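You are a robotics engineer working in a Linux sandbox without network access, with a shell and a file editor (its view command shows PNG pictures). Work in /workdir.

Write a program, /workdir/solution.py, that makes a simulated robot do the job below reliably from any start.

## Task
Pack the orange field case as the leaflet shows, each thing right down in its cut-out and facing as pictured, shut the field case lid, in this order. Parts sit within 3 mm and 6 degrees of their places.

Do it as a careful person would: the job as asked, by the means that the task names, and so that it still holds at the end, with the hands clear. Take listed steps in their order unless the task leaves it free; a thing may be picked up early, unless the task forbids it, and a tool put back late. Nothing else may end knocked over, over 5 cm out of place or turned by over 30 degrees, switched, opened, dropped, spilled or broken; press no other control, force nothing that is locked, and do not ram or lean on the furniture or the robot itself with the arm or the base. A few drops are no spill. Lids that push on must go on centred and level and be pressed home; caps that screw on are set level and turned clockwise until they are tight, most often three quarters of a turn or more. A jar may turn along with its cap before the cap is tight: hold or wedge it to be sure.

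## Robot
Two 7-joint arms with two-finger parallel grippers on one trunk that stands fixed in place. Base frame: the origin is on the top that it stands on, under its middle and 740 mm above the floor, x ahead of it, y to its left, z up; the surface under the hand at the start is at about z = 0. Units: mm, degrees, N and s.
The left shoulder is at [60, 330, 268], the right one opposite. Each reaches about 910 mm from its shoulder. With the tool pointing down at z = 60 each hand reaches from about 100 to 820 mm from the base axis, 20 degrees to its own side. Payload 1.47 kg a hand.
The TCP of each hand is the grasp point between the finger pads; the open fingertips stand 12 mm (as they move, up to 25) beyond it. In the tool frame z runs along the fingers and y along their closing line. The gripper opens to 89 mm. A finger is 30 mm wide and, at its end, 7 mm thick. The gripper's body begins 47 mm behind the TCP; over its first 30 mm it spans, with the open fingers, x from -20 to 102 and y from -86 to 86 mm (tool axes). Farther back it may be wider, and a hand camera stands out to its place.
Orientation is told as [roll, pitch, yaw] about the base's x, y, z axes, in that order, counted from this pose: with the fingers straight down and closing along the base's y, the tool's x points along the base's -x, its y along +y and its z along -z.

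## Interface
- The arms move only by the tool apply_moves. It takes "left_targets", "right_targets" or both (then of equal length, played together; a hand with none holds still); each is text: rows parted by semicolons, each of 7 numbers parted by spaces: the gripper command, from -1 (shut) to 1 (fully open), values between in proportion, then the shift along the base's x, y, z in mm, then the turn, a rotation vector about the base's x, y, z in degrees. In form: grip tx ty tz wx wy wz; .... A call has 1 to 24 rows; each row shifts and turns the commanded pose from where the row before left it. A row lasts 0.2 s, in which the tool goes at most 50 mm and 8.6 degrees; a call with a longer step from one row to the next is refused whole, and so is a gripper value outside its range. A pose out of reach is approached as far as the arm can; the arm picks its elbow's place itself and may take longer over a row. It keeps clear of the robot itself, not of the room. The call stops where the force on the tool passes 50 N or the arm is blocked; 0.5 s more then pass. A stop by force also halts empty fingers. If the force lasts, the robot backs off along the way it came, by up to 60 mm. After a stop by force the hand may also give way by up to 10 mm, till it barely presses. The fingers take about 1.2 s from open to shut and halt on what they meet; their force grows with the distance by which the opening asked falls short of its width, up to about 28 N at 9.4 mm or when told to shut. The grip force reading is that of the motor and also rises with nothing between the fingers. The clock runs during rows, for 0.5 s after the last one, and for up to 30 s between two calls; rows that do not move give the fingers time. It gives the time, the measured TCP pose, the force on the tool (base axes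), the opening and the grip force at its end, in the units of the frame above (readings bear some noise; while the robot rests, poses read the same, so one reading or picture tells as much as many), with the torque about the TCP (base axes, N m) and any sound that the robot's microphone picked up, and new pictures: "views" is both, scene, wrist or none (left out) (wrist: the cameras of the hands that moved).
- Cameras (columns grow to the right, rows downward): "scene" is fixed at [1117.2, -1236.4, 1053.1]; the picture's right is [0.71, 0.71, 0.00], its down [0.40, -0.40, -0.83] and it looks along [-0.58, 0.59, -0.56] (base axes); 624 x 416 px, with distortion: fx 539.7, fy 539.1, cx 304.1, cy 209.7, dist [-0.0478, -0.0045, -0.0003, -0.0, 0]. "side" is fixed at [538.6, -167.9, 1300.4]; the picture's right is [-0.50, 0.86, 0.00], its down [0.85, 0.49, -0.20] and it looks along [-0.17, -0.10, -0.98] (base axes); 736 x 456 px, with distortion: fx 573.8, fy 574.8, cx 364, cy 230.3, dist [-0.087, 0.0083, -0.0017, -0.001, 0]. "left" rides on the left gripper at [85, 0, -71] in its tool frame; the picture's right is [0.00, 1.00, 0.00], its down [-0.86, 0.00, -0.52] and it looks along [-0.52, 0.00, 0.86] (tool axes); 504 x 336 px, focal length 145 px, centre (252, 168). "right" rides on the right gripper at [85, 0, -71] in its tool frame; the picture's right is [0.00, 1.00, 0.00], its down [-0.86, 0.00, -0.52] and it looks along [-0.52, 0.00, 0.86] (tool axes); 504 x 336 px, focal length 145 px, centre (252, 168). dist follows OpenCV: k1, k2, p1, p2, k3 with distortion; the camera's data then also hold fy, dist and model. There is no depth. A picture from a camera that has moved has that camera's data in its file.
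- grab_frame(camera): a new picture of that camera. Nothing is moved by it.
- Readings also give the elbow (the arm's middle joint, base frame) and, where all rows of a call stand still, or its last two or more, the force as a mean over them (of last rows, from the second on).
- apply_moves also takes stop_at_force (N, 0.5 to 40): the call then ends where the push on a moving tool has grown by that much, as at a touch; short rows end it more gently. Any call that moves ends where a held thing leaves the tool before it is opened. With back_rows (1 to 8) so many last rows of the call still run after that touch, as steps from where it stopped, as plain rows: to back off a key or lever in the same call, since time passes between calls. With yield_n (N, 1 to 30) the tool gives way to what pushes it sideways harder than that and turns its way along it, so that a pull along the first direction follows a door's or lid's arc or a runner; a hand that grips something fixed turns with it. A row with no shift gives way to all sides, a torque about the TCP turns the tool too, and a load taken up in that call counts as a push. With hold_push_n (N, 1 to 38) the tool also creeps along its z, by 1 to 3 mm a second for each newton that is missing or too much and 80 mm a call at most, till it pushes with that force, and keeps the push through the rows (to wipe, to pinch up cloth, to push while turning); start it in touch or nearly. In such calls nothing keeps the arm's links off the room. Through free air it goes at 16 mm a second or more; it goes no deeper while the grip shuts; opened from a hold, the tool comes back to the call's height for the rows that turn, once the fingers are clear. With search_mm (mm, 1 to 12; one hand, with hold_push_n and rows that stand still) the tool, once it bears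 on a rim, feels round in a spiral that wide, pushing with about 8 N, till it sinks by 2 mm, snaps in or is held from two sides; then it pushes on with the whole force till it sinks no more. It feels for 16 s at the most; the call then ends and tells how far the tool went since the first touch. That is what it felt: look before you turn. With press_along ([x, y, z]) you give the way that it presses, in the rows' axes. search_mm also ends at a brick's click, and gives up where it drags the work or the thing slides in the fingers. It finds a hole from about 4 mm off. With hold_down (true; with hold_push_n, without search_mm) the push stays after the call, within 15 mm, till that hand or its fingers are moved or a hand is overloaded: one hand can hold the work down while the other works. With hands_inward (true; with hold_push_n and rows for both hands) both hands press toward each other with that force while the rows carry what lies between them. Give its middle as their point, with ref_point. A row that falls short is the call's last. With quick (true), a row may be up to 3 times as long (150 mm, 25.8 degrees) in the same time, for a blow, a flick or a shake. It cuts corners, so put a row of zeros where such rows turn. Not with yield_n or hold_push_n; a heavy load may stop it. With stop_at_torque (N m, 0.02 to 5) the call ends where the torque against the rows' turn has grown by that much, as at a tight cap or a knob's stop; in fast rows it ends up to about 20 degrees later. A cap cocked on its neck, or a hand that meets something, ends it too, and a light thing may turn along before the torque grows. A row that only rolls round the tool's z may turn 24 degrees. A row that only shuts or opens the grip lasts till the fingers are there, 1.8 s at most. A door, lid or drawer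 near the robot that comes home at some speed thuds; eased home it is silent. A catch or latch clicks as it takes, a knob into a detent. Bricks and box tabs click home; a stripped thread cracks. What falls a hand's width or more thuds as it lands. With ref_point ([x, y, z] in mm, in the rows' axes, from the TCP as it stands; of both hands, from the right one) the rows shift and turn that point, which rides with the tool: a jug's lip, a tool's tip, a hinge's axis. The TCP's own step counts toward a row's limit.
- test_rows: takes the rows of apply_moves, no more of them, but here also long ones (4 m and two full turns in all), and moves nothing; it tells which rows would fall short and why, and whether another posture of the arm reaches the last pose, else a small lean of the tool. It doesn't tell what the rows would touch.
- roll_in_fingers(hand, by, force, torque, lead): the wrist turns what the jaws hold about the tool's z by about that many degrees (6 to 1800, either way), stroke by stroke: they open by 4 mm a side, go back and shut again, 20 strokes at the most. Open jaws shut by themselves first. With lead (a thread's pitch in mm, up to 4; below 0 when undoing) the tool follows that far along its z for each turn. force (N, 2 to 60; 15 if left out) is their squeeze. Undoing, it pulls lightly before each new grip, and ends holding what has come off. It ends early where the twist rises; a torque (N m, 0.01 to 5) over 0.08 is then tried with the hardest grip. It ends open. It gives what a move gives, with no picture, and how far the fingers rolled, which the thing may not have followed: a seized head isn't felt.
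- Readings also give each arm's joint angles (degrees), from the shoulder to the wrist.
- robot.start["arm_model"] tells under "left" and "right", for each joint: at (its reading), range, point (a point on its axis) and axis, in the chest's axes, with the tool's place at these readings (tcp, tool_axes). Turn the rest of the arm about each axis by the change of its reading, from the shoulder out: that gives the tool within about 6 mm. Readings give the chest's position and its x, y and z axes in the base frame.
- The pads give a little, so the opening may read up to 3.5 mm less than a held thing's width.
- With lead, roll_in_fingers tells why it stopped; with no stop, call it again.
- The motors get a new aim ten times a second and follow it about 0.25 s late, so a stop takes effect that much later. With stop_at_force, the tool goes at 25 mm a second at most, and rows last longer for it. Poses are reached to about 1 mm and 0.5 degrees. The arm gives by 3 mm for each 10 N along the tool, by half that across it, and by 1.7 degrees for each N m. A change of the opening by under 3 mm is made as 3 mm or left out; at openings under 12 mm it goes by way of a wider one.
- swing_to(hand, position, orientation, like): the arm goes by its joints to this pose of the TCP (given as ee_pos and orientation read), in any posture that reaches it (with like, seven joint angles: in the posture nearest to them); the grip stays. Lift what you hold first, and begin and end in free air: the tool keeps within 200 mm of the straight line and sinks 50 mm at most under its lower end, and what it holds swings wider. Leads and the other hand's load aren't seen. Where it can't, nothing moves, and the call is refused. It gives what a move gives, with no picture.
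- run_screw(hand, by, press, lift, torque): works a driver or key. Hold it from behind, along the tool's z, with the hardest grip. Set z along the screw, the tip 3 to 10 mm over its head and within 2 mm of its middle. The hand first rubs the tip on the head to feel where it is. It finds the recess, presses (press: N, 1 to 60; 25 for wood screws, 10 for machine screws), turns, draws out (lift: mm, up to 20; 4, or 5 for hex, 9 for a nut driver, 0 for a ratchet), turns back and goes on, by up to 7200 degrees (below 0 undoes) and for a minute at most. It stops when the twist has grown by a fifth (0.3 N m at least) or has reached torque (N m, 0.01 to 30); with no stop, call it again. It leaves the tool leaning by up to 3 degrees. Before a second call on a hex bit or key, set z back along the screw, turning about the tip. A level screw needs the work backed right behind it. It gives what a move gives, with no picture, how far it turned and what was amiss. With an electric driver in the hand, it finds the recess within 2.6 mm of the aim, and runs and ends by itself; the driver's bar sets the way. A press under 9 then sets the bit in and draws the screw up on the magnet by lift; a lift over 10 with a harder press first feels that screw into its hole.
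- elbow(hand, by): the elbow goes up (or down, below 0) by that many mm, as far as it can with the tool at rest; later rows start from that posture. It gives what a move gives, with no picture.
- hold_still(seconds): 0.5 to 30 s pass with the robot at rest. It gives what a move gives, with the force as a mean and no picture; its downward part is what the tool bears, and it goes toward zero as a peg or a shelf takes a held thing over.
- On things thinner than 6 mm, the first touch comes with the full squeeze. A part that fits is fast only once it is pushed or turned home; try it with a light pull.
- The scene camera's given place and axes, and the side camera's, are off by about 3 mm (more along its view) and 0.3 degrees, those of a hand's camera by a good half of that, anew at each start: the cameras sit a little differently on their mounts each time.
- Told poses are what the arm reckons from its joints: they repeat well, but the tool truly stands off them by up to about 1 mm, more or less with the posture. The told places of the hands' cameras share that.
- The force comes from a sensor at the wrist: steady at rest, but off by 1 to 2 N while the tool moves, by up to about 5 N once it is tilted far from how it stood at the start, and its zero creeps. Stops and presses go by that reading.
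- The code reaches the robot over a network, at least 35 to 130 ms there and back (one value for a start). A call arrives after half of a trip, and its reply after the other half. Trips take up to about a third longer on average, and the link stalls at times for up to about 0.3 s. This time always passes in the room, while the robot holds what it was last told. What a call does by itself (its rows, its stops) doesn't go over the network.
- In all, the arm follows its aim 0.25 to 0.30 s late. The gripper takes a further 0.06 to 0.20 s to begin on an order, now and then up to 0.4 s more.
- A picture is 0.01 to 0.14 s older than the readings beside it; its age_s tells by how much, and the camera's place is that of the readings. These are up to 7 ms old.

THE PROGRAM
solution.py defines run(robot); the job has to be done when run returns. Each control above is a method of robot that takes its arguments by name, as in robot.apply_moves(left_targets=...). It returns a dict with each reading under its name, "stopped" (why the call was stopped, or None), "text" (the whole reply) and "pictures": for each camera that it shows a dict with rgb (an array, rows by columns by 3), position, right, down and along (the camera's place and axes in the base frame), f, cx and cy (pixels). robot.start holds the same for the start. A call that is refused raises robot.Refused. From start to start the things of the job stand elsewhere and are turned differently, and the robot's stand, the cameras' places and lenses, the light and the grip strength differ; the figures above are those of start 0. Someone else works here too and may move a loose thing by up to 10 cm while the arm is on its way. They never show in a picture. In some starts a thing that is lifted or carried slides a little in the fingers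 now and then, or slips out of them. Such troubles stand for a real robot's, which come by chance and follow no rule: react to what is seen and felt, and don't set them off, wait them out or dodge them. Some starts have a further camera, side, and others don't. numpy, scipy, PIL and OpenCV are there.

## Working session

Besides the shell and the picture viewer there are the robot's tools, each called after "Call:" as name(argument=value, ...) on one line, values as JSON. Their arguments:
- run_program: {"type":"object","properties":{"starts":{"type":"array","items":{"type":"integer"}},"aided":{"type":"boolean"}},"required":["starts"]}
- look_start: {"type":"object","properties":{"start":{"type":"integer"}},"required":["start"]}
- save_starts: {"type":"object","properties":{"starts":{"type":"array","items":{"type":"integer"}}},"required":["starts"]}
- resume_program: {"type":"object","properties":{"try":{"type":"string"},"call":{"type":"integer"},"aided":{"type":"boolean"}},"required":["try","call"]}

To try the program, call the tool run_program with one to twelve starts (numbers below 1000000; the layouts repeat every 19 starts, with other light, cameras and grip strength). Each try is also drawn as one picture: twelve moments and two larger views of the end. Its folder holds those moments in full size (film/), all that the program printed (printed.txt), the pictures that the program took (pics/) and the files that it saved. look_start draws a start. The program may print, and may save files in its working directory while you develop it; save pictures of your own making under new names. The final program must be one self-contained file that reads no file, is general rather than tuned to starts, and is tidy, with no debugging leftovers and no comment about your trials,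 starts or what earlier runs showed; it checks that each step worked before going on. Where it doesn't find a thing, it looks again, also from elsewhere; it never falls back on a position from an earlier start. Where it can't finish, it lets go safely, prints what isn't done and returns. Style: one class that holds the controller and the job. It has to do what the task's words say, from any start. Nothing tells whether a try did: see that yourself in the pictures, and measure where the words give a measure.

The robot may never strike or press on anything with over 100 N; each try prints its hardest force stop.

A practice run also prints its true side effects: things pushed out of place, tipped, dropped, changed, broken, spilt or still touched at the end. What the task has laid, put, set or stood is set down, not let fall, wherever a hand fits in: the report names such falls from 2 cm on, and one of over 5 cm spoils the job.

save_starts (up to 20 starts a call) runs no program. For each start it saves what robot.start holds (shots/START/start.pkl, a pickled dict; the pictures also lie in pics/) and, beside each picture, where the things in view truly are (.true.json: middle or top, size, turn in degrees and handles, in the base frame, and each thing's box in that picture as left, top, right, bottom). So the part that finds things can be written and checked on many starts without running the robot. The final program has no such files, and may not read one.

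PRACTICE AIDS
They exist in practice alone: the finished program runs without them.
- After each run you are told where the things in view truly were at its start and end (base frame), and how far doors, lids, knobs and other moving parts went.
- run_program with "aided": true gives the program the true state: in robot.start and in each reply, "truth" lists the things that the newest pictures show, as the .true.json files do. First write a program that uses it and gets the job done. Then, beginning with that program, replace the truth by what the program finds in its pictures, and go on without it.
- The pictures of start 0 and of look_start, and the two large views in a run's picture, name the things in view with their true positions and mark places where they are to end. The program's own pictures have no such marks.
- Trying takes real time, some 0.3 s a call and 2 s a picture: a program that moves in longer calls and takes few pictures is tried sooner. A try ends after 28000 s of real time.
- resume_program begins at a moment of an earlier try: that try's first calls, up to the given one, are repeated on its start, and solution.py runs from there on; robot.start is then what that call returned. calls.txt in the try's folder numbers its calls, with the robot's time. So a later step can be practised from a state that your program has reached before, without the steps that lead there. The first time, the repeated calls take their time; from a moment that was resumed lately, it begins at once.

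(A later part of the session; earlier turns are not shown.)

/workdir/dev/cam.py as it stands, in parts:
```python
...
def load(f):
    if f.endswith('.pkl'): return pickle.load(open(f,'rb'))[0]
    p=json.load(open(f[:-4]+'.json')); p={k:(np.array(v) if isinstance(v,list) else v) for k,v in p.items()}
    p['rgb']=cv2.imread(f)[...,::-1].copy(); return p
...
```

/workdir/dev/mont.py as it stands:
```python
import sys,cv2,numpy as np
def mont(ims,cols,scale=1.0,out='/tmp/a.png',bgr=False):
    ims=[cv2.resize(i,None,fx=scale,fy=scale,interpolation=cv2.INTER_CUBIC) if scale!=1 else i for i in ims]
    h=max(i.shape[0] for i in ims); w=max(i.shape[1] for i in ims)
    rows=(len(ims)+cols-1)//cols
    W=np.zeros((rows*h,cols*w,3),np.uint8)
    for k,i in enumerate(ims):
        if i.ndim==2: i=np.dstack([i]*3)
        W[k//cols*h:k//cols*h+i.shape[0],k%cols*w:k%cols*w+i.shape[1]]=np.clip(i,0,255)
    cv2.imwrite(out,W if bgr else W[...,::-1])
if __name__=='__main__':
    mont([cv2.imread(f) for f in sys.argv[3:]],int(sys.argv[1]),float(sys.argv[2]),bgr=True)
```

```bash
cd /workdir/dev; python - <<'E'
import pickle,numpy as np,json,glob
L={}
for i in range(19):
    D={}
    for f in glob.glob(f'../shots/{i}/pics/*.true.json'):
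        for t in json.load(open(f))['things']:
            D[(t['name'],tuple(t['centre']))]=t
    T=list(D.values()); c=np.array([t['pivot'] for t in T if 'lid' in t['name']][0])+[108,0,-53]
    L[i]=T
    print(i,int(c[0]),' '.join('%s(%d,%d,%d|%d%s)'%(t['name'].split()[-1][:4] if 'pot' not in t['name'] and 'box' not in t['name'] else t['name'][:3],*(np.array(t['centre'])-c),t['yaw'],'/%d'%t['tilt'] if t.get('tilt') else '') for t in T if 'size' in t and 'case' not in t['name'] and 'board' not in t['name']))
pickle.dump(L,open('layouts.pkl','wb'))
E
```

```text
0 320 dron(-95,-275,28|90) pack(-16,-356,27|-77) pack(5,-303,27|90) pack(5,-251,27|90) pack(5,-199,27|90) gre(-105,265,28|90) pur(-50,265,28|90) came(161,324,25|9/15) chec(24,320,27|29) red(7,204,28|5) tea(-55,389,28|138) pin(160,160,19|75) hub(123,-212,27|149)
1 420 dron(-102,-404,27|106/7) pack(5,-355,27|90) pack(5,-303,27|90) pack(5,-251,27|90) pack(68,-212,27|-4) gre(-49,204,28|-8) pur(8,255,28|-10) came(139,424,14|-27/90) chec(29,357,27|-31) red(159,179,14|90/90) tea(-43,363,28|-103) pin(77,193,28|-9) hub(164,-381,11|-84/90)
2 420 dron(-95,-275,28|90) pack(5,-355,27|90) pack(5,-303,27|90) pack(5,-251,27|90) pack(5,-199,27|90) gre(-105,265,28|90) pur(-50,265,28|90) came(74,199,30|161) chec(35,332,27|-8) red(-3,206,28|150) tea(-176,354,14|-90/90) pin(111,374,28|50) hub(167,-255,11|-87/90)
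3 420 dron(-95,-275,28|90) pack(5,-355,27|90) pack(5,-303,27|90) pack(5,-251,27|90) pack(5,-199,27|90) gre(-105,265,28|90) pur(-35,297,28|-101) came(157,287,26|-154/14) chec(36,341,27|16) red(-43,389,28|120) tea(10,198,28|104) pin(86,420,14|-3/90) hub(135,-334,27|-176)
4 370 dron(-95,-275,28|90) pack(5,-355,27|90) pack(5,-303,27|90) pack(18,-250,27|107) pack(108,-216,27|152) gre(-105,265,28|90) pur(-36,271,28|77) came(150,231,27|158/19) chec(22,357,27|-72) red(160,302,19|-132) tea(-39,362,28|117) pin(91,285,28|-79) hub(138,-322,27|-17)
5 320 dron(-95,-275,28|90) pack(5,-355,27|90) pack(5,-303,27|90) pack(5,-251,27|90) pack(5,-199,27|90) gre(137,427,11|178/90) pur(-47,315,28|-113) came(-44,207,30|-81) chec(15,310,27|90) red(165,270,14|89/90) tea(23,380,28|73) pin(68,251,28|118) hub(128,-246,27|-104)
6 420 dron(-95,-275,28|90) pack(5,-355,27|90) pack(5,-303,27|90) pack(5,-251,27|90) pack(5,-199,27|90) gre(-105,265,28|90) pur(-52,297,28|110) came(-22,188,30|-135) chec(27,297,27|17) red(55,420,14|176/90) tea(162,173,19|94) pin(121,331,28|47) hub(134,-211,27|117)
7 420 dron(-95,-275,28|90) pack(5,-355,27|90) pack(5,-303,27|90) pack(5,-251,27|90) pack(27,-197,27|53) gre(-55,176,28|180) pur(-48,336,28|165) came(161,269,25|158/13) chec(9,263,27|-53) red(69,268,28|-79) tea(95,370,28|122) pin(39,189,28|112) hub(158,-234,24|131/10)
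8 420 dron(-95,-275,28|90) pack(5,-355,27|90) pack(5,-303,27|90) pack(5,-251,27|90) pack(5,-199,27|90) gre(-105,265,28|90) pur(-50,265,28|90) came(160,0,21|92) chec(17,339,27|-97) red(-51,387,28|50) tea(12,424,14|4/90) pin(174,264,14|-91/90) hub(155,-285,24|-57/11)
9 420 dron(-95,-275,28|90) pack(5,-355,27|90) pack(5,-303,27|90) pack(5,-251,27|90) pack(5,-199,27|90) gre(90,383,28|-146) pur(-50,265,28|90) came(15,225,30|90) chec(15,310,27|90) red(71,283,28|-38) tea(-28,417,14|-180/90) pin(158,133,19|172) hub(123,-361,27|-96)
10 420 dron(-95,-275,28|90) pack(5,-355,27|90) pack(5,-303,27|90) pack(5,-251,27|90) pack(5,-199,27|90) gre(-105,265,28|90) pur(-50,265,28|90) came(22,378,30|60) chec(15,310,27|90) red(-134,176,28|-79) tea(161,191,14|-89/90) pin(72,245,28|-62) hub(126,-305,27|151)
11 420 dron(-95,-275,28|90) pack(5,-355,27|90) pack(5,-303,27|90) pack(5,-251,27|90) pack(5,-199,27|90) gre(-105,265,28|90) pur(-50,265,28|90) came(21,192,30|138) chec(30,352,27|-73) red(-64,371,28|90) tea(181,243,14|86/90) pin(162,301,19|-63) hub(123,-370,27|-25)
12 320 dron(-95,-275,28|90) pack(-11,-359,27|131) pack(5,-303,27|90) pack(-17,-253,27|80) pack(101,-209,27|-134) gre(-105,265,28|90) pur(-50,265,28|90) came(27,186,30|-89) chec(31,321,27|-113) red(125,263,28|119) tea(111,364,28|-101) pin(-28,386,28|-4) hub(121,-361,27|88)
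13 420 dron(-95,-275,28|90) pack(14,-354,27|-106) pack(5,-303,27|90) pack(5,-251,27|90) pack(-17,-201,27|95) gre(-108,180,28|-5) pur(-50,265,28|90) came(-74,350,30|-170) chec(15,310,27|90) red(157,317,19|15) tea(115,250,28|-155) pin(12,234,28|-117) hub(153,-293,25|-116/13)
14 320 dron(-95,-275,28|90) pack(5,-355,27|90) pack(5,-303,27|90) pack(27,-250,27|-55) pack(5,-199,27|90) gre(-105,265,28|90) pur(-50,265,28|90) came(15,225,30|90) chec(36,335,27|-71) red(156,230,19|-10) tea(65,424,14|-5/90) pin(120,321,28|-8) hub(162,-340,18|90)
15 420 dron(-95,-275,28|90) pack(5,-355,27|90) pack(5,-303,27|90) pack(5,-251,27|90) pack(124,-211,27|-5) gre(67,404,25|145/11) pur(-50,265,28|90) came(157,206,26|129/15) chec(27,296,27|-98) red(-44,362,28|-29) tea(169,263,14|89/90) pin(93,317,28|82) hub(112,-301,27|-22)
16 420 dron(-109,-376,28|-176) pack(5,-355,27|90) pack(5,-303,27|90) pack(5,-251,27|90) pack(107,-202,27|155) gre(-105,265,28|90) pur(-50,265,28|90) came(169,198,14|-93/90) chec(15,357,27|153) red(162,74,19|164) tea(136,371,28|-175) pin(62,275,28|82) hub(157,-329,24|57/11)
17 370 dron(-95,-275,28|90) pack(39,-357,27|111) pack(5,-303,27|90) pack(5,-251,27|90) pack(135,-192,27|112) gre(-96,217,28|-91) pur(-50,265,28|90) came(172,258,14|109/90) chec(24,254,27|-160) red(41,385,28|-144) tea(-21,375,28|-149) pin(163,364,14|88/90) hub(161,5,18|-88)
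18 420 dron(-95,-275,28|90) pack(5,-355,27|90) pack(5,-303,27|90) pack(5,-251,27|90) pack(5,-199,27|90) gre(-105,265,28|90) pur(-47,349,28|-74) came(-21,193,30|68) chec(15,310,27|90) red(120,421,14|-176/90) tea(18,386,28|116) pin(105,276,28|-84) hub(106,-199,27|35)
```

```bash
cd /workdir/dev; cat > core0.py <<'E'
import pickle
import numpy as np
import cv2
from scipy.spatial.transform import Rotation

DOWN = np.diag([-1., 1., -1.])
def turn(*vector): return Rotation.from_rotvec(np.array(vector, float), degrees=True).as_matrix()
def frame(position=(0, 0, 0), axes=np.eye(3)):
    pose = np.eye(4); pose[:3, :3], pose[:3, 3] = axes, position
    return pose
def tool_pose(position, angles):
    return frame(position, Rotation.from_euler('xyz', angles, degrees=True).as_matrix() @ DOWN)
def tool_angles(pose): return Rotation.from_matrix(pose[:3, :3] @ DOWN).as_euler('xyz', degrees=True)
def carry(pose, points): return np.asarray(points) @ np.swapaxes(pose[..., :3, :3], -1, -2) + pose[..., None, :3, 3]
def lattice(xs, ys, zs): return np.stack(np.meshgrid(xs, ys, zs, indexing='ij'), -1).reshape(-1, 3).astype(float)
def fingertip(opening): return np.sqrt(55 ** 2 - (opening / 2 - 9) ** 2) - 30

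class Core:
    def __init__(self, robot):
        self.robot = robot; self.now = dict(robot.start); self.arms = robot.start['arm_model']
        self.opening = {'left': 89., 'right': 89.}; self.n = 0; self.solids = []
    def pose(self, hand='right'): return tool_pose(self.now[hand + '_ee_pos'], self.now[hand + '_orientation'])
    def forward(self, hand, joints):
        model = self.arms[hand]
        pose = np.tile(frame(self.now['chest position']), (len(joints), 1, 1))
        points, axes = [], []
        for k, (point, axis) in enumerate(zip(np.array(model['point']), np.array(model['axis']))):
            points.append(pose[:, :3, :3] @ point + pose[:, :3, 3]); axes.append(pose[:, :3, :3] @ axis)
            link = np.tile(np.eye(4), (len(joints), 1, 1))
            link[:, :3, :3] = Rotation.from_rotvec(np.outer(joints[:, k] - model['at'][k], axis), degrees=True).as_matrix()
            link[:, :3, 3] = point - link[:, :3, :3] @ point
            pose = pose @ link
        return pose @ frame(model['tcp'], np.array(model['tool_axes']).T), np.stack(points, 1), np.stack(axes, 1)
    def inverse(self, hand, poses):
        side = 1 if hand == 'right' else -1
        wrist = poses[:, :3, 3] - 250 * poses[:, :3, 2] - self.arms[hand]['point'][0]
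        bearing = np.degrees(np.arctan2(wrist[:, 1], wrist[:, 0]))
        yaw = np.degrees(np.arctan2(-poses[:, 0, 1], poses[:, 1, 1]))
        joints = np.tile([0., 0, 0, 120, 0, 60, 0], (len(poses), 1))
        joints[:, 0], joints[:, 6] = side * bearing, side * ((bearing - yaw) % 360 - 180)
        free = [0, 1, 3, 4, 5, 6]
        for _ in range(25):
            reached, points, axes = self.forward(hand, joints)
            twist = Rotation.from_matrix(poses[:, :3, :3] @ reached[:, :3, :3].transpose(0, 2, 1)).as_rotvec()
            error = np.c_[poses[:, :3, 3] - reached[:, :3, 3], 200 * twist]
            if abs(error).max() < .3: break
            rows = np.concatenate([np.cross(axes, reached[:, None, :3, 3] - points), 200 * axes], 2)[:, free]
            step = np.degrees(np.linalg.solve(rows @ rows.transpose(0, 2, 1) + 25 * np.eye(6), rows @ error[..., None]))[..., 0]
            joints[:, free] += step * np.minimum(1, 25 / (abs(step).max(1, keepdims=True) + 1e-9))
        good = (abs(error).max(1) < 1) & (joints[:, 3] > 15) & (joints[:, 3] < 181) & (joints[:, 5] > 8) & (abs(joints[:, 4]) < 110) & (abs(joints[:, 6]) < 150) & (points[:, 3, 0] > -80)
        return joints, points, good
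    def hand_points(self, opening):
        tip, half = fingertip(opening), opening / 2
        span, back = (np.interp(opening, [0, 31, 62, 89], v) for v in ([52, 66, 79, 86], [42, 44, 54, 66]))
        outline = [(half, tip), (half + 7, tip), (half + 8, tip - 6), (half + 13, tip - 12), (half + 14, tip - 20), (half + 18, tip - 30), (half + 25, tip - 40), (half + 33, tip - 52), (span, -back), (span - 10, -back - 25)]
        fingers = [(x, s * y, z) for y, z in outline for s in (-1, 1) for x in (-15, -7.5, 0, 7.5, 15)]
        body = np.r_[lattice([-27, 0, 27], [-52, -26, 0, 26, 52], [-47, -65]), lattice([-35, 0, 35], [-52, -26, 0, 26, 52], [-85, -115, -145]), lattice([-62, -48], [-16, 0, 16], [-80, -102, -125]),
                     [(x, y, z) for x, z in ((50, -85), (70, -78), (86, -69), (102, -60), (115, -83), (90, -100)) for y in (-17, 0, 17)]]
        wrist = lattice([0], [0], np.arange(-170, -260, -25))
        return np.r_[fingers, body, wrist], np.r_[np.zeros(len(fingers)), np.full(len(body), 3), np.full(len(wrist), 46)]
    def gaps(self, points, radii):
        gap = points[..., 2] - radii
        for pose, half in self.solids:
            d = abs((points - pose[:3, 3]) @ pose[:3, :3]) - half
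            gap = np.minimum(gap, np.linalg.norm(np.maximum(d, 0), axis=-1) + np.minimum(d.max(-1), 0) - radii)
        return gap.min(-1)
    def clearance(self, hand, poses):
        joints, links, good = self.inverse(hand, poses)
        points, radii = self.hand_points(self.opening[hand])
        share = np.linspace(0, 1, 9)[:, None]
        arm = links[:, 3:4] * share + links[:, 5:6] * (1 - share)
        gap = np.minimum(self.gaps(carry(poses, points), radii), self.gaps(arm, 55))
        return np.where(good, gap, -99), joints
    def set_case(self, c):
        lid = c @ frame((-108, 0, 53), turn(0, -102, 0))
        self.solids = [(c @ frame((0, 0, 26)), (105, 150, 27)), (lid @ frame((108, 0, 16)), (106, 150, 16)), (lid @ frame((221, 0, 16)), (8, 25, 4)),
                       (c @ frame((-350, -390, 120), turn(0, -29, 0)), (25, 235, 175)), (frame((30, 0, 300)), (45, 45, 300))]
    def between(self, a, b):
        ends = []
        for pose in (a, b):
            angles = tool_angles(pose); bearing = np.degrees(np.arctan2(pose[1, 3] + 330, pose[0, 3] - 60))
            angles[2] = bearing + (angles[2] - bearing) % 360
            ends.append(np.r_[pose[:3, 3], angles])
        d = ends[1] - ends[0]
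        n = int(np.ceil(max(np.linalg.norm(d[:3]) / 40, np.linalg.norm(d[3:]) / 7.5, 1e-9)))
        return [tool_pose(v[:3], v[3:]) for v in np.linspace(*ends, n + 1)[1:]]
    def follow(self, poses, hand='right', **options):
        rows, last = [], self.pose(hand)
        for pose in poses:
            twist = Rotation.from_matrix(pose[:3, :3] @ last[:3, :3].T).as_rotvec(degrees=True)
            rows.append(' '.join('%.3f' % v for v in (self.opening[hand] / 44.5 - 1, *(pose[:3, 3] - last[:3, 3]), *twist))); last = pose
        for k in range(0, len(rows), 24):
            reply = self.robot.apply_moves(**{hand + '_targets': ';'.join(rows[k:k + 24])}, **options)
            self.now.update(reply)
            if reply['stopped']: print('STOP', reply['stopped']); return False
        return True
    def travel(self, goal, hand='right'):
        start = self.pose(hand)
        for lane in (0, self.case[0, 3] + 30, self.case[0, 3] + 90):
            for height in (0, 150, 220):
                stops = [start]
                for end in (start, goal):
                    via = end.copy(); via[0, 3] = max(via[0, 3], lane); via[2, 3] = max(via[2, 3], height); stops.append(via)
                stops.append(goal)
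                path = np.array([p for a, b in zip(stops, stops[1:]) if not np.allclose(a, b) for p in self.between(a, b)])
                gap, joints = self.clearance(hand, path)
                if gap.min() > 10:
                    ok = self.follow(path, hand)
                    j, links, _ = self.inverse(hand, self.pose(hand)[None])
                    print('travel', goal[:3, 3].round(), tool_angles(goal).round(), len(path), 'err', (self.pose(hand) - goal)[:3, 3].round(1), 'J', np.round(self.now[hand + '_joint angles']), 'elbow off', (self.now[hand + '_elbow'] - links[0, 3]).round())
                    return ok
        print('no route', goal[:3, 3].round(), tool_angles(goal).round()); return False
    def swing(self, hand, goal):
        joints = self.inverse(hand, goal[None])[0][0]
        self.now.update(self.robot.swing_to(hand=hand, position=goal[:3, 3].tolist(), orientation=tool_angles(goal).tolist(), like=joints.tolist()))
    def pic(self, tag):
        o = self.robot.grab_frame(camera='right'); self.n += 1
        p = dict(o['pictures']['right']); p['tag'] = tag; p['truth'] = o.get('truth'); p['tool'] = self.pose(); p['width'] = self.now['right_gripper_width']
        pickle.dump(p, open('v%03d.pkl' % self.n, 'wb')); return p
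E
cat > collect.py <<'E'
def run(robot):
    s = Core(robot)
    s.swing('left', tool_pose((300, 420, 420), (0, 0, 180)))
    s.swing('right', tool_pose((480, -300, 400), (0, 0, 180)))
    p = s.pic('home'); T = p['truth']
    c = np.array([t['pivot'] for t in T if 'lid' in t['name']][0]) + [108, 0, -53]
    s.case = frame(c); s.set_case(s.case); seen = {}
    def view(x, y, z, yaw, tag):
        if s.travel(tool_pose(c + [x, y, z], (0, 0, yaw))):
            for t in s.pic(tag)['truth']:
                if 'size' in t and 'case' not in t['name'] and 'board' not in t['name']:
                    seen[(t['name'], tuple(np.round(np.array(t['centre']) / 20)))] = t
    for v in [(-10, 0, 200, 180), (20, 40, 120, 260), (20, -40, 120, 100), (-20, 0, 110, 180)]: view(*v, 'case')
    for v in [(50, -120, 170, 180), (50, -380, 170, 180), (-80, -400, 170, 180), (-60, -270, 170, 180), (60, 110, 170, 180), (50, 330, 170, 180), (-70, 400, 170, 180), (-70, 270, 170, 180)]: view(*v, 'survey')
    for t in sorted(seen.values(), key=lambda t: -t['centre'][1]):
        if 'pack' in t['name'] and t['yaw'] == 90 and t['centre'][1] > -590: continue
        if 'drone' in t['name'] or 'box' in t['name'] or True:
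            opts = []
            for yaw in (180, 130, 230, 90, 270):
                for tx, ty in ((70, 65), (70, -65), (10, 0), (115, 0)):
                    for z in (110, 150):
                        g = tool_pose((0, 0, 0), (0, 0, yaw)); g[:3, 3] = np.r_[t['centre'][:2], z] - g[:3, :3] @ [tx, ty, 0]; opts.append(g)
            opts = np.array(opts); gap, j = s.clearance('right', opts)
            cam = carry(opts, [[85, 0, -71]])[:, 0] - t['centre']; cam /= np.linalg.norm(cam, axis=1)[:, None]
            for want in ((0, 1, 0), (0, -1, 0), (1, 0, 0)):
                sc = cam @ want - abs(j[:, 6]) / 500 - opts[:, 2, 3] / 400 - 9 * (gap < 15)
                for k in np.argsort(-sc)[:3]:
                    if sc[k] > -5 and s.travel(opts[k]): s.pic('close %s' % t['name']); break
E
cat core0.py collect.py > ../solution.py
```

```text
(no output)
```

Call:
run_program(starts=[1,5], aided=true)

```text
start 1: the program ran to its end; ended at 124 s after 94 calls; force stops 0; side effects: none; picture: runs/011_start1/film.png
truly, at the start (base frame, mm): folded travel drone middle [318.0, -654.0, 27.0], turned 106.0 degrees; spare flight pack middle [425.0, -605.0, 27.0], turned 90.0 degrees; spare flight pack middle [425.0, -553.0, 27.0], turned 90.0 degrees; spare flight pack middle [425.0, -501.0, 27.0], turned 90.0 degrees; spare flight pack middle [488.0, -462.0, 27.0], turned -4.0 degrees; green propeller box middle [371.0, -46.0, 28.0], turned -8.0 degrees; purple propeller box middle [428.0, 5.0, 28.0], turned -10.0 degrees; white action camera middle [559.0, 174.0, 14.0], turned -27.0 degrees; yellow cell checker middle [449.0, 107.0, 27.0], turned -31.0 degrees; red filter pot middle [579.0, -71.0, 14.0], turned 90.0 degrees; teal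 filter pot middle [377.0, 113.0, 28.0], turned -103.0 degrees; pink filter pot middle [497.0, -57.0, 28.0], turned -9.0 degrees; silver charging hub middle [584.0, -631.0, 11.0], turned -84.0 degrees; field case lid middle [268.0, -250.0, 156.0], turned to 102.0 degrees (shut 0.0, open 102.0); orange field case middle [432.0, -250.0, 31.0], turned 90.0 degrees; green kit board middle [420.0, -250.0, 5.0], turned 90.0 degrees
truly, at the end (base frame, mm): folded travel drone middle [318.0, -654.0, 27.0], turned 106.0 degrees; spare flight pack middle [425.0, -605.0, 27.0], turned 90.0 degrees; spare flight pack middle [480.0, -573.0, 27.0], turned 86.0 degrees; spare flight pack middle [425.0, -501.0, 27.0], turned 90.0 degrees; spare flight pack middle [488.0, -462.0, 27.0], turned -4.0 degrees; green propeller box middle [371.0, -46.0, 28.0], turned -8.0 degrees; purple propeller box middle [428.0, 5.0, 28.0], turned -10.0 degrees; white action camera middle [559.0, 174.0, 14.0], turned -27.0 degrees; yellow cell checker middle [449.0, 107.0, 27.0], turned -31.0 degrees; red filter pot middle [579.0, -71.0, 14.0], turned 90.0 degrees; teal filter pot middle [377.0, 113.0, 28.0], turned -103.0 degrees; pink filter pot middle [497.0, -57.0, 28.0], turned -9.0 degrees; silver charging hub middle [584.0, -631.0, 11.0], turned -84.0 degrees; field case lid middle [268.0, -250.0, 156.0], turned to 102.0 degrees (shut 0.0, open 102.0); field case leaflet middle [132.0, -637.0, 133.0], turned 85.0 degrees; orange field case middle [432.0, -250.0, 31.0], turned 90.0 degrees
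truly, parts that move: field case lid turns from 0 (shut) to 102 (open) degrees: 102 at the start, 102 to 102 on the way, 102 at the end
27. 136.  -2.  42. 135.] elbow off [ 4. -4.  0.]
travel [361. -46. 110.] [  0.   0. 180.] 13 err [-0.2  0.3  0. ] J [ 16.   0.  28. 138.   0.  42.  43.] elbow off [-0. -0.  0.]
travel [497. -67. 110.] [  0.   0. -90.] 13 err [0.4 0.6 0.1] J [ -0.  19.  33. 117. -14.  48. -50.] elbow off [ 25. -40.  -5.]
travel [ 427. -122.  110.] [  0.   0. 180.] 13 err [ 0.3 -0.2  0. ] J [  4.   2.  25. 137.  -1.  42.  31.] elbow off [ 2. -3.  1.]
travel [487. -57. 110.] [  0.   0. 180.] 3 err [ 0.2  0.2 -0.2] J [  9.  17.  25. 118. -10.  47.  40.] elbow off [ 18. -28.  -2.]
travel [509.  -6. 110.] [  0.   0. 180.] 2 err [ 0.1 -0.1 -0.3] J [ 14.  26.  24. 106. -13.  52.  44.] elbow off [ 25. -34.  -3.]
travel [ 509. -136.  110.] [  0.   0. 180.] 4 err [-0.4 -0.7  1.3] J [  2.  13.  22. 122.  -7.  46.  28.] elbow off [  9. -22.  -1.]
travel [569. -71. 110.] [  0.   0. 180.] 3 err [ 0.7 -0.1 -0.7] J [  9.  28.  21. 101. -12.  53.  35.] elbow off [ 18. -34.  -3.]
travel [ 418. -397.  110.] [  0.   0. 180.] 9 err [-1.5  0.5  0.6] J [-16.  -9.   6. 148.   2.  41. -12.] elbow off [1. 5. 0.]
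travel [ 418. -527.  110.] [  0.   0. 180.] 4 err [ 0.6 -0.9  0.5] J [-24.  -1.  -5. 139.   0.  41. -29.] elbow off [-1.  0.  0.]
travel [ 478. -462.  110.] [  0.   0. 180.] 3 err [-0.8  0.6 -0.5] J [-18.   4.   1. 134.  -0.  42. -17.] elbow off [-0. -0.  1.]
travel [ 355. -540.  110.] [  0.   0. 180.] 4 err [ 1.3  0.1 -0.4] J [-27.  -9.  -9. 148.  -2.  41. -33.] elbow off [-4. -6.  0.]
travel [ 425. -595.  110.] [ 0.  0. 90.] 12 err [-1.3  0.6 -0.5] J [-28.   6.  -9. 131.   1.  43.  53.] elbow off [3. 3. 1.]
travel [ 415. -605.  110.] [  0.   0. 180.] 12 err [0.  0.2 0.4] J [-33.   6.  -5. 131.   1.  43. -38.] elbow off [2. 2. 0.]
travel [ 514. -566.  110.] [  0.   0. 180.] 3 err [ 0.7 -0.5 -0.7] J [-32.  17.   4. 116.  -2.  47. -26.] elbow off [-2. -5.  0.]
travel [ 584. -621.  110.] [ 0.  0. 90.] 12 err [-0.3  0.4  0.4] J [-20.  32. -11.  94.   7.  55.  57.] elbow off [10. 19. -0.]
travel [ 574. -631.  110.] [  0.   0. 180.] 12 err [ 0.1 -0.2  0.4] J [-34.  31.   4.  94.  -3.  55. -29.] elbow off [-4. -7. -0.]
travel [ 248. -589.  110.] [  0.   0. 180.] 9 err [0.9 0.4 0.6] J [-50. -18.  -4. 157.  -2.  41. -52.] elbow off [-5. -3.  0.]
travel [ 318. -644.  110.] [ 0.  0. 90.] 12 err [ 0.5 -0.3 -0.4] J [-55.  -1.   4. 140.   0.  42.  39.] elbow off [ 1. -0.  0.]
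travel [ 323. -559.  110.] [  0.   0. 130.] 6 err [-0.8  0.4 -0.1] J [-47. -12.   6. 152.   3.  41.   7.] elbow off [ 5.  5. -0.]

start 5: the program ran to its end; ended at 110 s after 86 calls; force stops 0; side effects: field case lid is still touched; picture: runs/011_start5/film.png
truly, at the start (base frame, mm): folded travel drone middle [225.0, -525.0, 28.0], turned 90.0 degrees; spare flight pack middle [325.0, -605.0, 27.0], turned 90.0 degrees; spare flight pack middle [325.0, -553.0, 27.0], turned 90.0 degrees; spare flight pack middle [325.0, -501.0, 27.0], turned 90.0 degrees; spare flight pack middle [325.0, -449.0, 27.0], turned 90.0 degrees; green propeller box middle [457.0, 177.0, 11.0], turned 178.0 degrees; purple propeller box middle [273.0, 65.0, 28.0], turned -113.0 degrees; white action camera middle [276.0, -43.0, 30.0], turned -81.0 degrees; yellow cell checker middle [335.0, 60.0, 27.0], turned 90.0 degrees; red filter pot middle [485.0, 20.0, 14.0], turned 89.0 degrees; teal filter pot middle [343.0, 130.0, 28.0], turned 73.0 degrees; pink filter pot middle [388.0, 1.0, 28.0], turned 118.0 degrees; silver charging hub middle [448.0, -496.0, 27.0], turned -104.0 degrees; field case lid middle [168.0, -250.0, 156.0], turned to 102.0 degrees (shut 0.0, open 102.0)
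truly, at the end (base frame, mm): folded travel drone middle [225.0, -525.0, 28.0], turned 90.0 degrees; spare flight pack middle [325.0, -605.0, 27.0], turned 90.0 degrees; spare flight pack middle [325.0, -553.0, 27.0], turned 90.0 degrees; spare flight pack middle [325.0, -501.0, 27.0], turned 90.0 degrees; spare flight pack middle [325.0, -449.0, 27.0], turned 90.0 degrees; green propeller box middle [457.0, 177.0, 11.0], turned 178.0 degrees; purple propeller box middle [273.0, 65.0, 28.0], turned -113.0 degrees; white action camera middle [276.0, -43.0, 30.0], turned -81.0 degrees; yellow cell checker middle [335.0, 60.0, 27.0], turned 90.0 degrees; red filter pot middle [485.0, 20.0, 14.0], turned 89.0 degrees; teal filter pot middle [343.0, 130.0, 28.0], turned 73.0 degrees; pink filter pot middle [388.0, 1.0, 28.0], turned 118.0 degrees; silver charging hub middle [448.0, -496.0, 27.0], turned -104.0 degrees; field case lid middle [189.0, -250.0, 163.0], turned to 90.6 degrees (shut 0.0, open 102.0); field case leaflet middle [-40.0, -649.0, 133.0], turned 84.0 degrees; orange field case middle [332.0, -250.0, 31.0], turned 90.0 degrees
truly, parts that move: field case lid turns from 0 (shut) to 102 (open) degrees: 102 at the start, 88.9 to 102 on the way, 90.6 at the end
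[-18.  11.  -1.]
travel [340. -35. 110.] [   0.    0. -130.] 7 err [ 0.7  0.  -0.2] J [ 18.  -1.  28. 140.   1.  41.  -5.] elbow off [-3.  3.  0.]
travel [485.  10. 110.] [  0.   0. -90.] 6 err [0.4 0.4 0. ] J [ 12.  25.  30. 108. -16.  51. -41.] elbow off [ 32. -40.  -5.]
travel [415. -45. 110.] [  0.   0. 180.] 13 err [-0.5 -0.9 -0.5] J [ 19.   8.  20. 130.  -4.  44.  41.] elbow off [  7. -10.  -0.]
travel [475.  20. 110.] [  0.   0. 180.] 3 err [0.9 0.4 0.1] J [ 23.  23.  19. 108.  -9.  51.  46.] elbow off [ 20. -23.  -2.]
travel [388.  -9. 110.] [  0.   0. -90.] 12 err [ 0.2 -1.2  0.4] J [ 10.   9.  34. 129.  -7.  44. -41.] elbow off [ 17. -18.  -1.]
travel [318. -64. 110.] [  0.   0. 180.] 13 err [-0.1  0.7  0.3] J [ 12. -10.  34. 147.   8.  41.  40.] elbow off [-21.  20.  -1.]
travel [378.   1. 110.] [  0.   0. 180.] 3 err [-0.4  0.5 -0.6] J [ 12.  10.  35. 128.  -8.  44.  52.] elbow off [ 20. -19.  -1.]
travel [276. -53. 110.] [  0.   0. -90.] 12 err [-0.7  0.5  1. ] J [ 18. -14.  34. 150.  12.  42. -47.] elbow off [-31.  25.  -3.]
travel [ 281. -138.  110.] [   0.    0. -130.] 6 err [ 0.1 -0.1 -0.3] J [ 11. -28.  32. 161.  21.  45. -25.] elbow off [-46.  56.  -9.]
travel [ 281. -138.  110.] [   0.    0. -130.] 1 err [ 0.1  0.3 -0.2] J [ 11. -28.  32. 161.  21.  45. -25.] elbow off [-46.  56.  -9.]
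travel [ 378. -431.  110.] [  0.   0. 180.] 8 err [-0.1  0.7  0.1] J [-27. -15.  11. 154.   3.  41. -20.] elbow off [ 4. 14. -1.]
travel [ 378. -561.  110.] [  0.   0. 180.] 4 err [-0.6 -0.3  0.2] J [-35.  -4.  -1. 142.   0.  41. -36.] elbow off [-0. -0.  0.]
travel [ 438. -496.  110.] [  0.   0. 180.] 3 err [ 0.3 -1.5  0.1] J [-29.  -0.   5. 138.   0.  42. -24.] elbow off [0. 0. 0.]
travel [ 225. -535.  110.] [  0.   0. -90.] 13 err [ 1.2  0.6 -0.1] J [ -35.  -33.  -19.  166.  -14.   46. -131.] elbow off [-38. -32.  -4.]
travel [ 225. -515.  110.] [ 0.  0. 90.] 25 err [ 0.6  0.7 -0.1] J [-67. -38.  22. 169.  18.  48.  28.] elbow off [49. 42. -6.]
travel [ 215. -525.  110.] [  0.   0. 180.] 12 err [-0.3 -0.2  0.1] J [-52. -36.  -0. 169.   0.  47. -52.] elbow off [-0.  0. -0.]
travel [ 255. -540.  110.] [  0.   0. 180.] 2 err [-1.   0.3 -0.3] J [-49. -26.   2. 163.   2.  43. -48.] elbow off [ 3.  2. -0.]
travel [ 325. -595.  110.] [ 0.  0. 90.] 12 err [-0.2 -0.4 -0.2] J [-60.  -7.  15. 146.   3.  41.  42.] elbow off [ 7.  6. -0.]
travel [ 315. -605.  110.] [  0.   0. 180.] 12 err [0.5 0.1 0.3] J [-60.  -7.  12. 146.   3.  41. -49.] elbow off [ 6.  6. -0.]
```

```bash
cd /workdir; cut -c1-170 runs/011_start1/printed.txt
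```

```text
travel [ 410. -250.  200.] [  0.   0. 180.] 6 err [-0.3  0.1  1.2] J [  5. -20.   7. 141.   2.  59.  11.] elbow off [-4. 13. -1.]
travel [ 440. -210.  120.] [   0.    0. -100.] 11 err [ 0.5 -0.9 -0.8] J [ 15.  -4.   2. 141.   1.  43. -63.] elbow off [1. 0. 0.]
travel [ 440. -290.  120.] [  0.   0. 100.] 22 err [-0.2  0.  -0.7] J [  1.  -7.   5. 144.   1.  43.  86.] elbow off [0. 3. 0.]
travel [ 400. -250.  110.] [  0.   0. 180.] 11 err [ 1.4 -0.3  0.8] J [ 11. -12.   2. 151.   0.  41.  13.] elbow off [-1.  2.  0.]
travel [ 470. -370.  170.] [  0.   0. 180.] 4 err [-0.3  0.8 -0.5] J [  3.  -7.  -8. 135.  -1.  52.  -4.] elbow off [-0. -5.  0.]
travel [ 470. -630.  170.] [  0.   0. 180.] 7 err [-0.4 -0.4  0.3] J [-14.  12. -24. 114.   6.  56. -41.] elbow off [13. 17. -1.]
travel [ 340. -650.  170.] [  0.   0. 180.] 4 err [ 0.8 -0.4 -0.2] J [-19.  -5. -29. 132.  -3.  52. -46.] elbow off [-8. -8.  0.]
travel [ 360. -520.  170.] [  0.   0. 180.] 4 err [-1.2  0.4  0.1] J [-11. -19. -20. 145.  -9.  53. -25.] elbow off [-18. -30.  -2.]
travel [ 480. -140.  170.] [  0.   0. 180.] 10 err [ 0.  -1.3  0.3] J [ 12.   2.  13. 125.  -0.  53.  24.] elbow off [ 2. -1.  0.]
travel [470.  80. 170.] [  0.   0. 180.] 6 err [ 0.3  0.7 -0.3] J [29. 25. 20. 95. -9. 62. 51.] elbow off [ 22. -21.  -2.]
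travel [350. 150. 170.] [  0.   0. 180.] 4 err [-1.   0.5  0.3] J [ 39.  22.  23. 100. -10.  60.  66.] elbow off [ 30. -17.  -2.]
travel [350.  20. 170.] [  0.   0. 180.] 4 err [ 0.6 -0.3  0.3] J [ 29.   1.  21. 126.  -0.  53.  50.] elbow off [ 1. -2.  0.]
travel [559. 164. 110.] [  0.   0. -90.] 12 err [-0.7  0.   0.5] J [ 34.  60.  25.  48. -22.  76. -37.] elbow off [ 22. -21.  -6.]
travel [489. 109. 110.] [  0.   0. 180.] 12 err [ 0.1 -0.  -0.4] J [37. 35. 12. 89. -8. 57. 50.] elbow off [ 16. -15.  -1.]
travel [549. 174. 110.] [  0.   0. 180.] 3 err [ 0.6 -0.1  0.7] J [41. 58. 10. 48. -9. 74. 49.] elbow off [ 9. -8. -0.]
travel [377. 103. 110.] [  0.   0. -90.] 12 err [-0.2  0.4 -1.2] J [ 26.  24.  31. 110. -16.  50. -25.] elbow off [ 42. -30.  -5.]
travel [307.  48. 110.] [  0.   0. 180.] 12 err [-0.2  0.5 -0.2] J [ 34.   7.  23. 130.  -4.  43.  60.] elbow off [11. -7. -0.]
travel [382.  18. 110.] [   0.    0. -130.] 7 err [ 0.9 -0.2  0.4] J [ 25.  11.  23. 125.  -6.  45.   1.] elbow off [ 15. -14.   0.]
travel [449.  97. 110.] [  0.   0. -90.] 6 err [-0.6  0.4 -0.4] J [ 26.  30.  26. 100. -16.  54. -32.] elbow off [ 37. -32.  -6.]
travel [379.  42. 110.] [  0.   0. 180.] 12 err [-0.7 -0.1 -1.1] J [ 35.  13.  15. 122.  -4.  45.  53.] elbow off [ 12. -10.   0.]
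travel [439. 107. 110.] [  0.   0. 180.] 3 err [0.7 0.4 0.2] J [38. 29. 13. 99. -8. 54. 54.] elbow off [ 18. -16.  -2.]
travel [428.  -5. 110.] [  0.   0. -90.] 12 err [-0.5 -0.6  0.6] J [ 15.  14.  27. 122.  -9.  46. -42.] elbow off [ 21. -23.  -1.]
travel [358. -60. 110.] [  0.   0. 180.] 13 err [ 0.5 -0.2  0.6] J [ 19.  -3.  23. 141.   1.  41.  41.] elbow off [-4.  4.  0.]
travel [418.   5. 110.] [  0.   0. 180.] 3 err [ 0.6 -0.  -0.2] J [ 21.  14.  23. 121.  -8.  46.  48.] elbow off [ 18. -19.  -1.]
travel [371. -56. 110.] [  0.   0. -90.] 12 err [-0.5 -0.9  0.9] J [ 12.  -0.  30. 139.   0.  41. -49.] elbow off [-1.  0. -0.]
travel [371. -36. 110.] [ 0.  0. 90.] 25 err [-1.5 -0.4  0.2] J [ 16.   2.  27. 136.  -2.  42. 135.] elbow off [ 4. -4.  0.]
travel [361. -46. 110.] [  0.   0. 180.] 13 err [-0.2  0.3  0. ] J [ 16.   0.  28. 138.   0.  42.  43.] elbow off [-0. -0.  0.]
travel [497. -67. 110.] [  0.   0. -90.] 13 err [0.4 0.6 0.1] J [ -0.  19.  33. 117. -14.  48. -50.] elbow off [ 25. -40.  -5.]
travel [ 427. -122.  110.] [  0.   0. 180.] 13 err [ 0.3 -0.2  0. ] J [  4.   2.  25. 137.  -1.  42.  31.] elbow off [ 2. -3.  1.]
travel [487. -57. 110.] [  0.   0. 180.] 3 err [ 0.2  0.2 -0.2] J [  9.  17.  25. 118. -10.  47.  40.] elbow off [ 18. -28.  -2.]
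travel [509.  -6. 110.] [  0.   0. 180.] 2 err [ 0.1 -0.1 -0.3] J [ 14.  26.  24. 106. -13.  52.  44.] elbow off [ 25. -34.  -3.]
travel [ 509. -136.  110.] [  0.   0. 180.] 4 err [-0.4 -0.7  1.3] J [  2.  13.  22. 122.  -7.  46.  28.] elbow off [  9. -22.  -1.]
travel [569. -71. 110.] [  0.   0. 180.] 3 err [ 0.7 -0.1 -0.7] J [  9.  28.  21. 101. -12.  53.  35.] elbow off [ 18. -34.  -3.]
travel [ 418. -397.  110.] [  0.   0. 180.] 9 err [-1.5  0.5  0.6] J [-16.  -9.   6. 148.   2.  41. -12.] elbow off [1. 5. 0.]
travel [ 418. -527.  110.] [  0.   0. 180.] 4 err [ 0.6 -0.9  0.5] J [-24.  -1.  -5. 139.   0.  41. -29.] elbow off [-1.  0.  0.]
travel [ 478. -462.  110.] [  0.   0. 180.] 3 err [-0.8  0.6 -0.5] J [-18.   4.   1. 134.  -0.  42. -17.] elbow off [-0. -0.  1.]
travel [ 355. -540.  110.] [  0.   0. 180.] 4 err [ 1.3  0.1 -0.4] J [-27.  -9.  -9. 148.  -2.  41. -33.] elbow off [-4. -6.  0.]
travel [ 425. -595.  110.] [ 0.  0. 90.] 12 err [-1.3  0.6 -0.5] J [-28.   6.  -9. 131.   1.  43.  53.] elbow off [3. 3. 1.]
travel [ 415. -605.  110.] [  0.   0. 180.] 12 err [0.  0.2 0.4] J [-33.   6.  -5. 131.   1.  43. -38.] elbow off [2. 2. 0.]
travel [ 514. -566.  110.] [  0.   0. 180.] 3 err [ 0.7 -0.5 -0.7] J [-32.  17.   4. 116.  -2.  47. -26.] elbow off [-2. -5.  0.]
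travel [ 584. -621.  110.] [ 0.  0. 90.] 12 err [-0.3  0.4  0.4] J [-20.  32. -11.  94.   7.  55.  57.] elbow off [10. 19. -0.]
travel [ 574. -631.  110.] [  0.   0. 180.] 12 err [ 0.1 -0.2  0.4] J [-34.  31.   4.  94.  -3.  55. -29.] elbow off [-4. -7. -0.]
travel [ 248. -589.  110.] [  0.   0. 180.] 9 err [0.9 0.4 0.6] J [-50. -18.  -4. 157.  -2.  41. -52.] elbow off [-5. -3.  0.]
travel [ 318. -644.  110.] [ 0.  0. 90.] 12 err [ 0.5 -0.3 -0.4] J [-55.  -1.   4. 140.   0.  42.  39.] elbow off [ 1. -0.  0.]
travel [ 323. -559.  110.] [  0.   0. 130.] 6 err [-0.8  0.4 -0.1] J [-47. -12.   6. 152.   3.  41.   7.] elbow off [ 5.  5. -0.]
```

```bash
cd /workdir/dev; python - <<'E'
import pickle,glob,numpy as np
for f in sorted(glob.glob('../runs/011_start5/v*.pkl')):
    p=pickle.load(open(f,'rb')); print(f[-8:],p['tag'][:16],p['tool'][:3,3].round(),[t['now'] for t in p['truth'] if 'lid' in t['name']],end=' | ')
E
sed -n 1,14p ../runs/011_start5/printed.txt | cut -c1-170; ls ../runs/011_start5/film; python mont.py 2 1.2 ../runs/011_start5/film/{02,10,11,09}*
```

```text
v001.pkl home [ 480. -300.  400.] [102.0] | v002.pkl case [ 339. -210.  120.] [102.0] | v003.pkl case [ 339. -291.  120.] [102.0] | v004.pkl case [ 300. -250.  110.] [102.0] | v005.pkl survey [ 370. -370.  170.] [102.0] | v006.pkl survey [ 369. -630.  169.] [102.0] | v007.pkl survey [ 240. -649.  170.] [101.5] | v008.pkl survey [ 260. -520.  170.] [101.4] | v009.pkl survey [ 380. -140.  170.] [102.0] | v010.pkl survey [370.  80. 170.] [102.0] | v011.pkl survey [251. 150. 170.] [102.0] | v012.pkl survey [250.  20. 170.] [102.0] | v013.pkl close green prop [456. 167. 110.] [102.0] | v014.pkl close green prop [387. 112. 110.] [102.0] | v015.pkl close green prop [461.  82. 110.] [102.0] | v016.pkl close teal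 filte [344. 119. 110.] [102.0] | v017.pkl close teal filte [273.  65. 109.] [102.0] | v018.pkl close teal filte [347.  35. 110.] [102.0] | v019.pkl close purple pro [273.  56. 109.] [102.0] | v020.pkl close purple pro [278. -32. 110.] [102.0] | v021.pkl close purple pro [278. -30. 111.] [102.0] | v022.pkl close yellow cel [335.  51. 110.] [102.0] | v023.pkl close yellow cel [264.  -6. 110.] [102.0] | v024.pkl close yellow cel [340. -35. 110.] [102.0] | v025.pkl close red filter [485.  10. 110.] [102.0] | v026.pkl close red filter [414. -46. 110.] [102.0] | v027.pkl close red filter [476.  20. 110.] [102.0] | v028.pkl close pink filte [388. -10. 110.] [102.0] | v029.pkl close pink filte [318. -63. 110.] [102.0] | v030.pkl close pink filte [378.   2. 109.] [102.0] | v031.pkl close white acti [275. -52. 111.] [102.0] | v032.pkl close white acti [ 281. -138.  110.] [102.0] | v033.pkl close white acti [ 281. -138.  110.] [102.0] | v034.pkl close silver cha [ 378. -430.  110.] [100.2] | v035.pkl close silver cha [ 377. -561.  110.] [97.6] | v036.pkl close silver cha [ 438. -498.  110.] [100.0] | v037.pkl close folded tra [ 226. -534.  110.] [97.2] | v038.pkl close folded tra [ 226. -514.  110.] [88.9] | v039.pkl close folded tra [ 215. -525.  110.] [92.1] | v040.pkl close spare flig [ 254. -540.  110.] [92.9] | v041.pkl close spare flig [ 325. -595.  110.] [90.4] | v042.pkl close spare flig [ 316. -605.  110.] [90.6] | no route [ 310. -250.  200.] [  0.   0. 180.]
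travel [ 340. -210.  120.] [   0.    0. -100.] 11 err [-0.6  0.4  0.2] J [ 23. -23.   0. 159.   0.  44. -57.] elbow off [-0.  1. -0.]
travel [ 340. -290.  120.] [  0.   0. 100.] 22 err [-1.1 -1.3  0.1] J [-12. -30.  22. 163.  15.  47.  76.] elbow off [-6. 55. -5.]
travel [ 300. -250.  110.] [  0.   0. 180.] 11 err [0.5 0.1 0.3] J [ 10. -35.  10. 168.   8.  46.  12.] elbow off [-8. 26. -1.]
travel [ 370. -370.  170.] [  0.   0. 180.] 4 err [0.3 0.1 0.5] J [ -3. -27.  -4. 153.  -2.  55.  -5.] elbow off [ -2. -10.  -1.]
travel [ 370. -630.  170.] [  0.   0. 180.] 7 err [-0.6 -0.3 -0.6] J [-15.  -4. -29. 131.  -2.  52. -42.] elbow off [-6. -7. -0.]
travel [ 240. -650.  170.] [  0.   0. 180.] 4 err [0.  0.8 0.1] J [-24. -19. -35. 143. -13.  54. -50.] elbow off [-49. -30.  -5.]
travel [ 260. -520.  170.] [  0.   0. 180.] 4 err [ 0.3 -0.1 -0.1] J [-23. -38. -20. 158. -14.  59. -32.] elbow off [-42. -49.  -7.]
travel [ 380. -140.  170.] [  0.   0. 180.] 13 err [ 0.1 -0.1  0.2] J [  8. -16.  22. 142.   8.  53.  24.] elbow off [-15.  26.  -2.]
travel [370.  80. 170.] [  0.   0. 180.] 6 err [-0.3  0.2 -0.2] J [ 20.  14.  35. 112. -10.  56.  60.] elbow off [ 29. -21.  -2.]
travel [250. 150. 170.] [  0.   0. 180.] 4 err [ 0.6 -0.2  0.2] J [ 32.  15.  40. 112. -12.  57.  77.] elbow off [ 40. -15.  -3.]
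travel [250.  20. 170.] [  0.   0. 180.] 4 err [ 0.1 -0.4 -0.2] J [ 24. -12.  36. 137.   9.  52.  54.] elbow off [-32.  18.  -2.]
travel [457. 167. 110.] [  0.   0. -90.] 12 err [-1.   0.1  0.1] J [ 26.  45.  36.  80. -27.  64. -24.] elbow off [ 59. -44. -17.]
travel [387. 112. 110.] [  0.   0. 180.] 12 err [-0.2 -0.   0.1] J [ 33.  25.  23. 107. -12.  51.  62.] elbow off [ 32. -24.  -3.]
00_0s.png
01_15s.png
02_22s.png
03_33s.png
04_47s.png
05_53s.png
06_66s.png
07_74s.png
08_86s.png
09_98s.png
10_104s.png
11_110s.png
```

View /tmp/a.png

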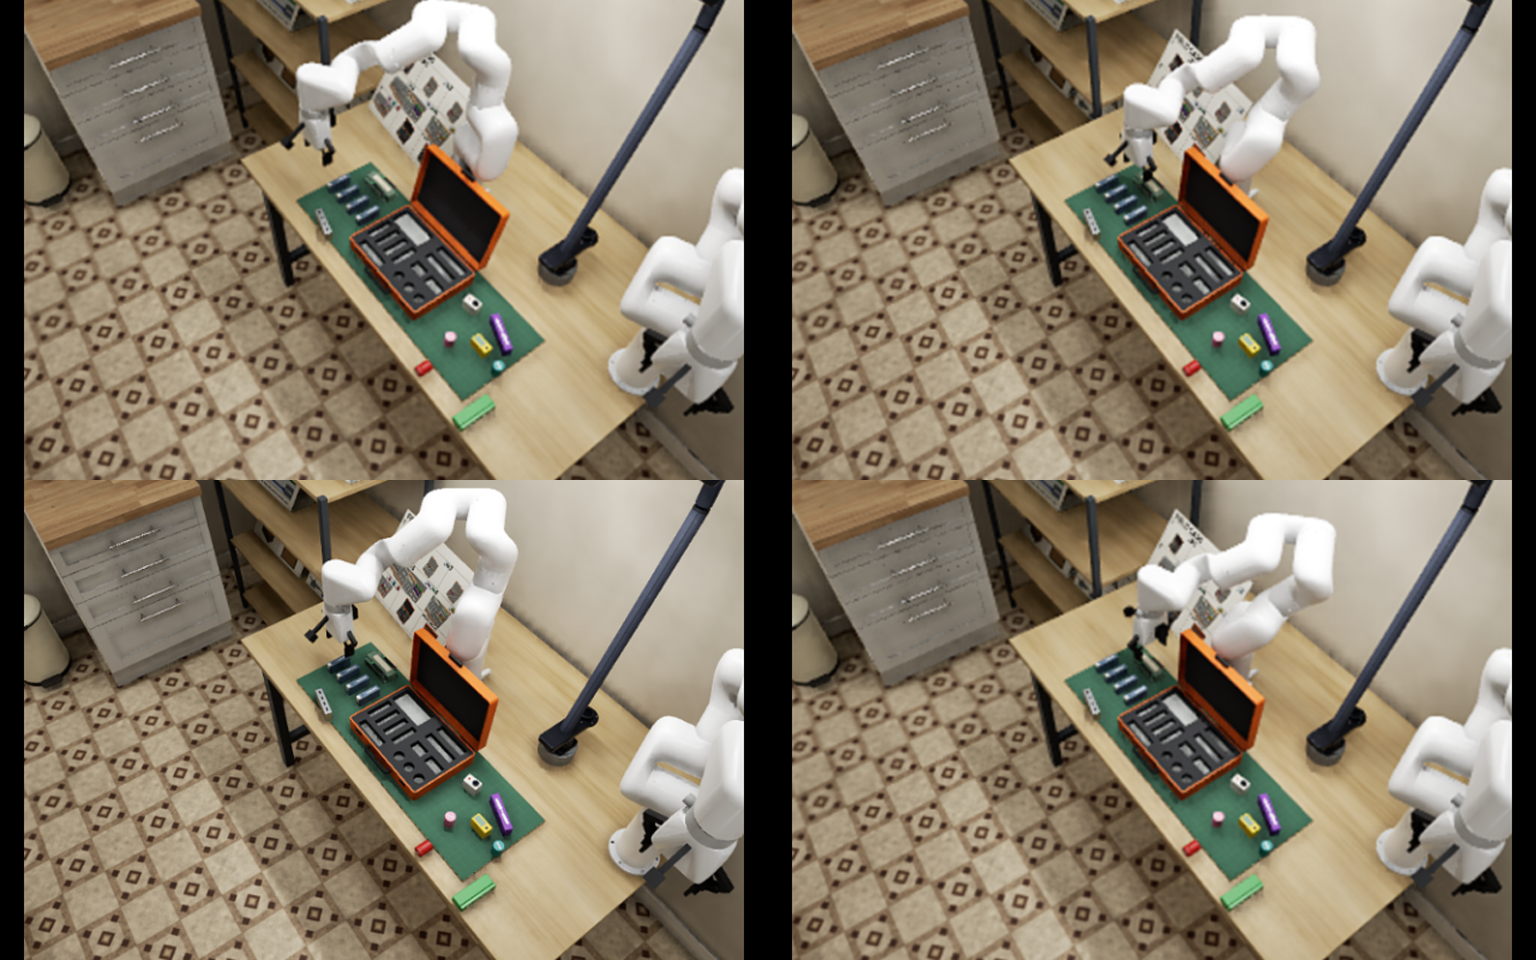

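```bash
cd /workdir/dev; python - <<'E'
import pickle,glob,numpy as np
from mont import *
P=[pickle.load(open(f,'rb')) for f in sorted(glob.glob('../runs/011_start1/v*.pkl'))]
mont([p['rgb'] for p in P[:1]+P[2:13]],3)
E
```

```text
(no output)
```

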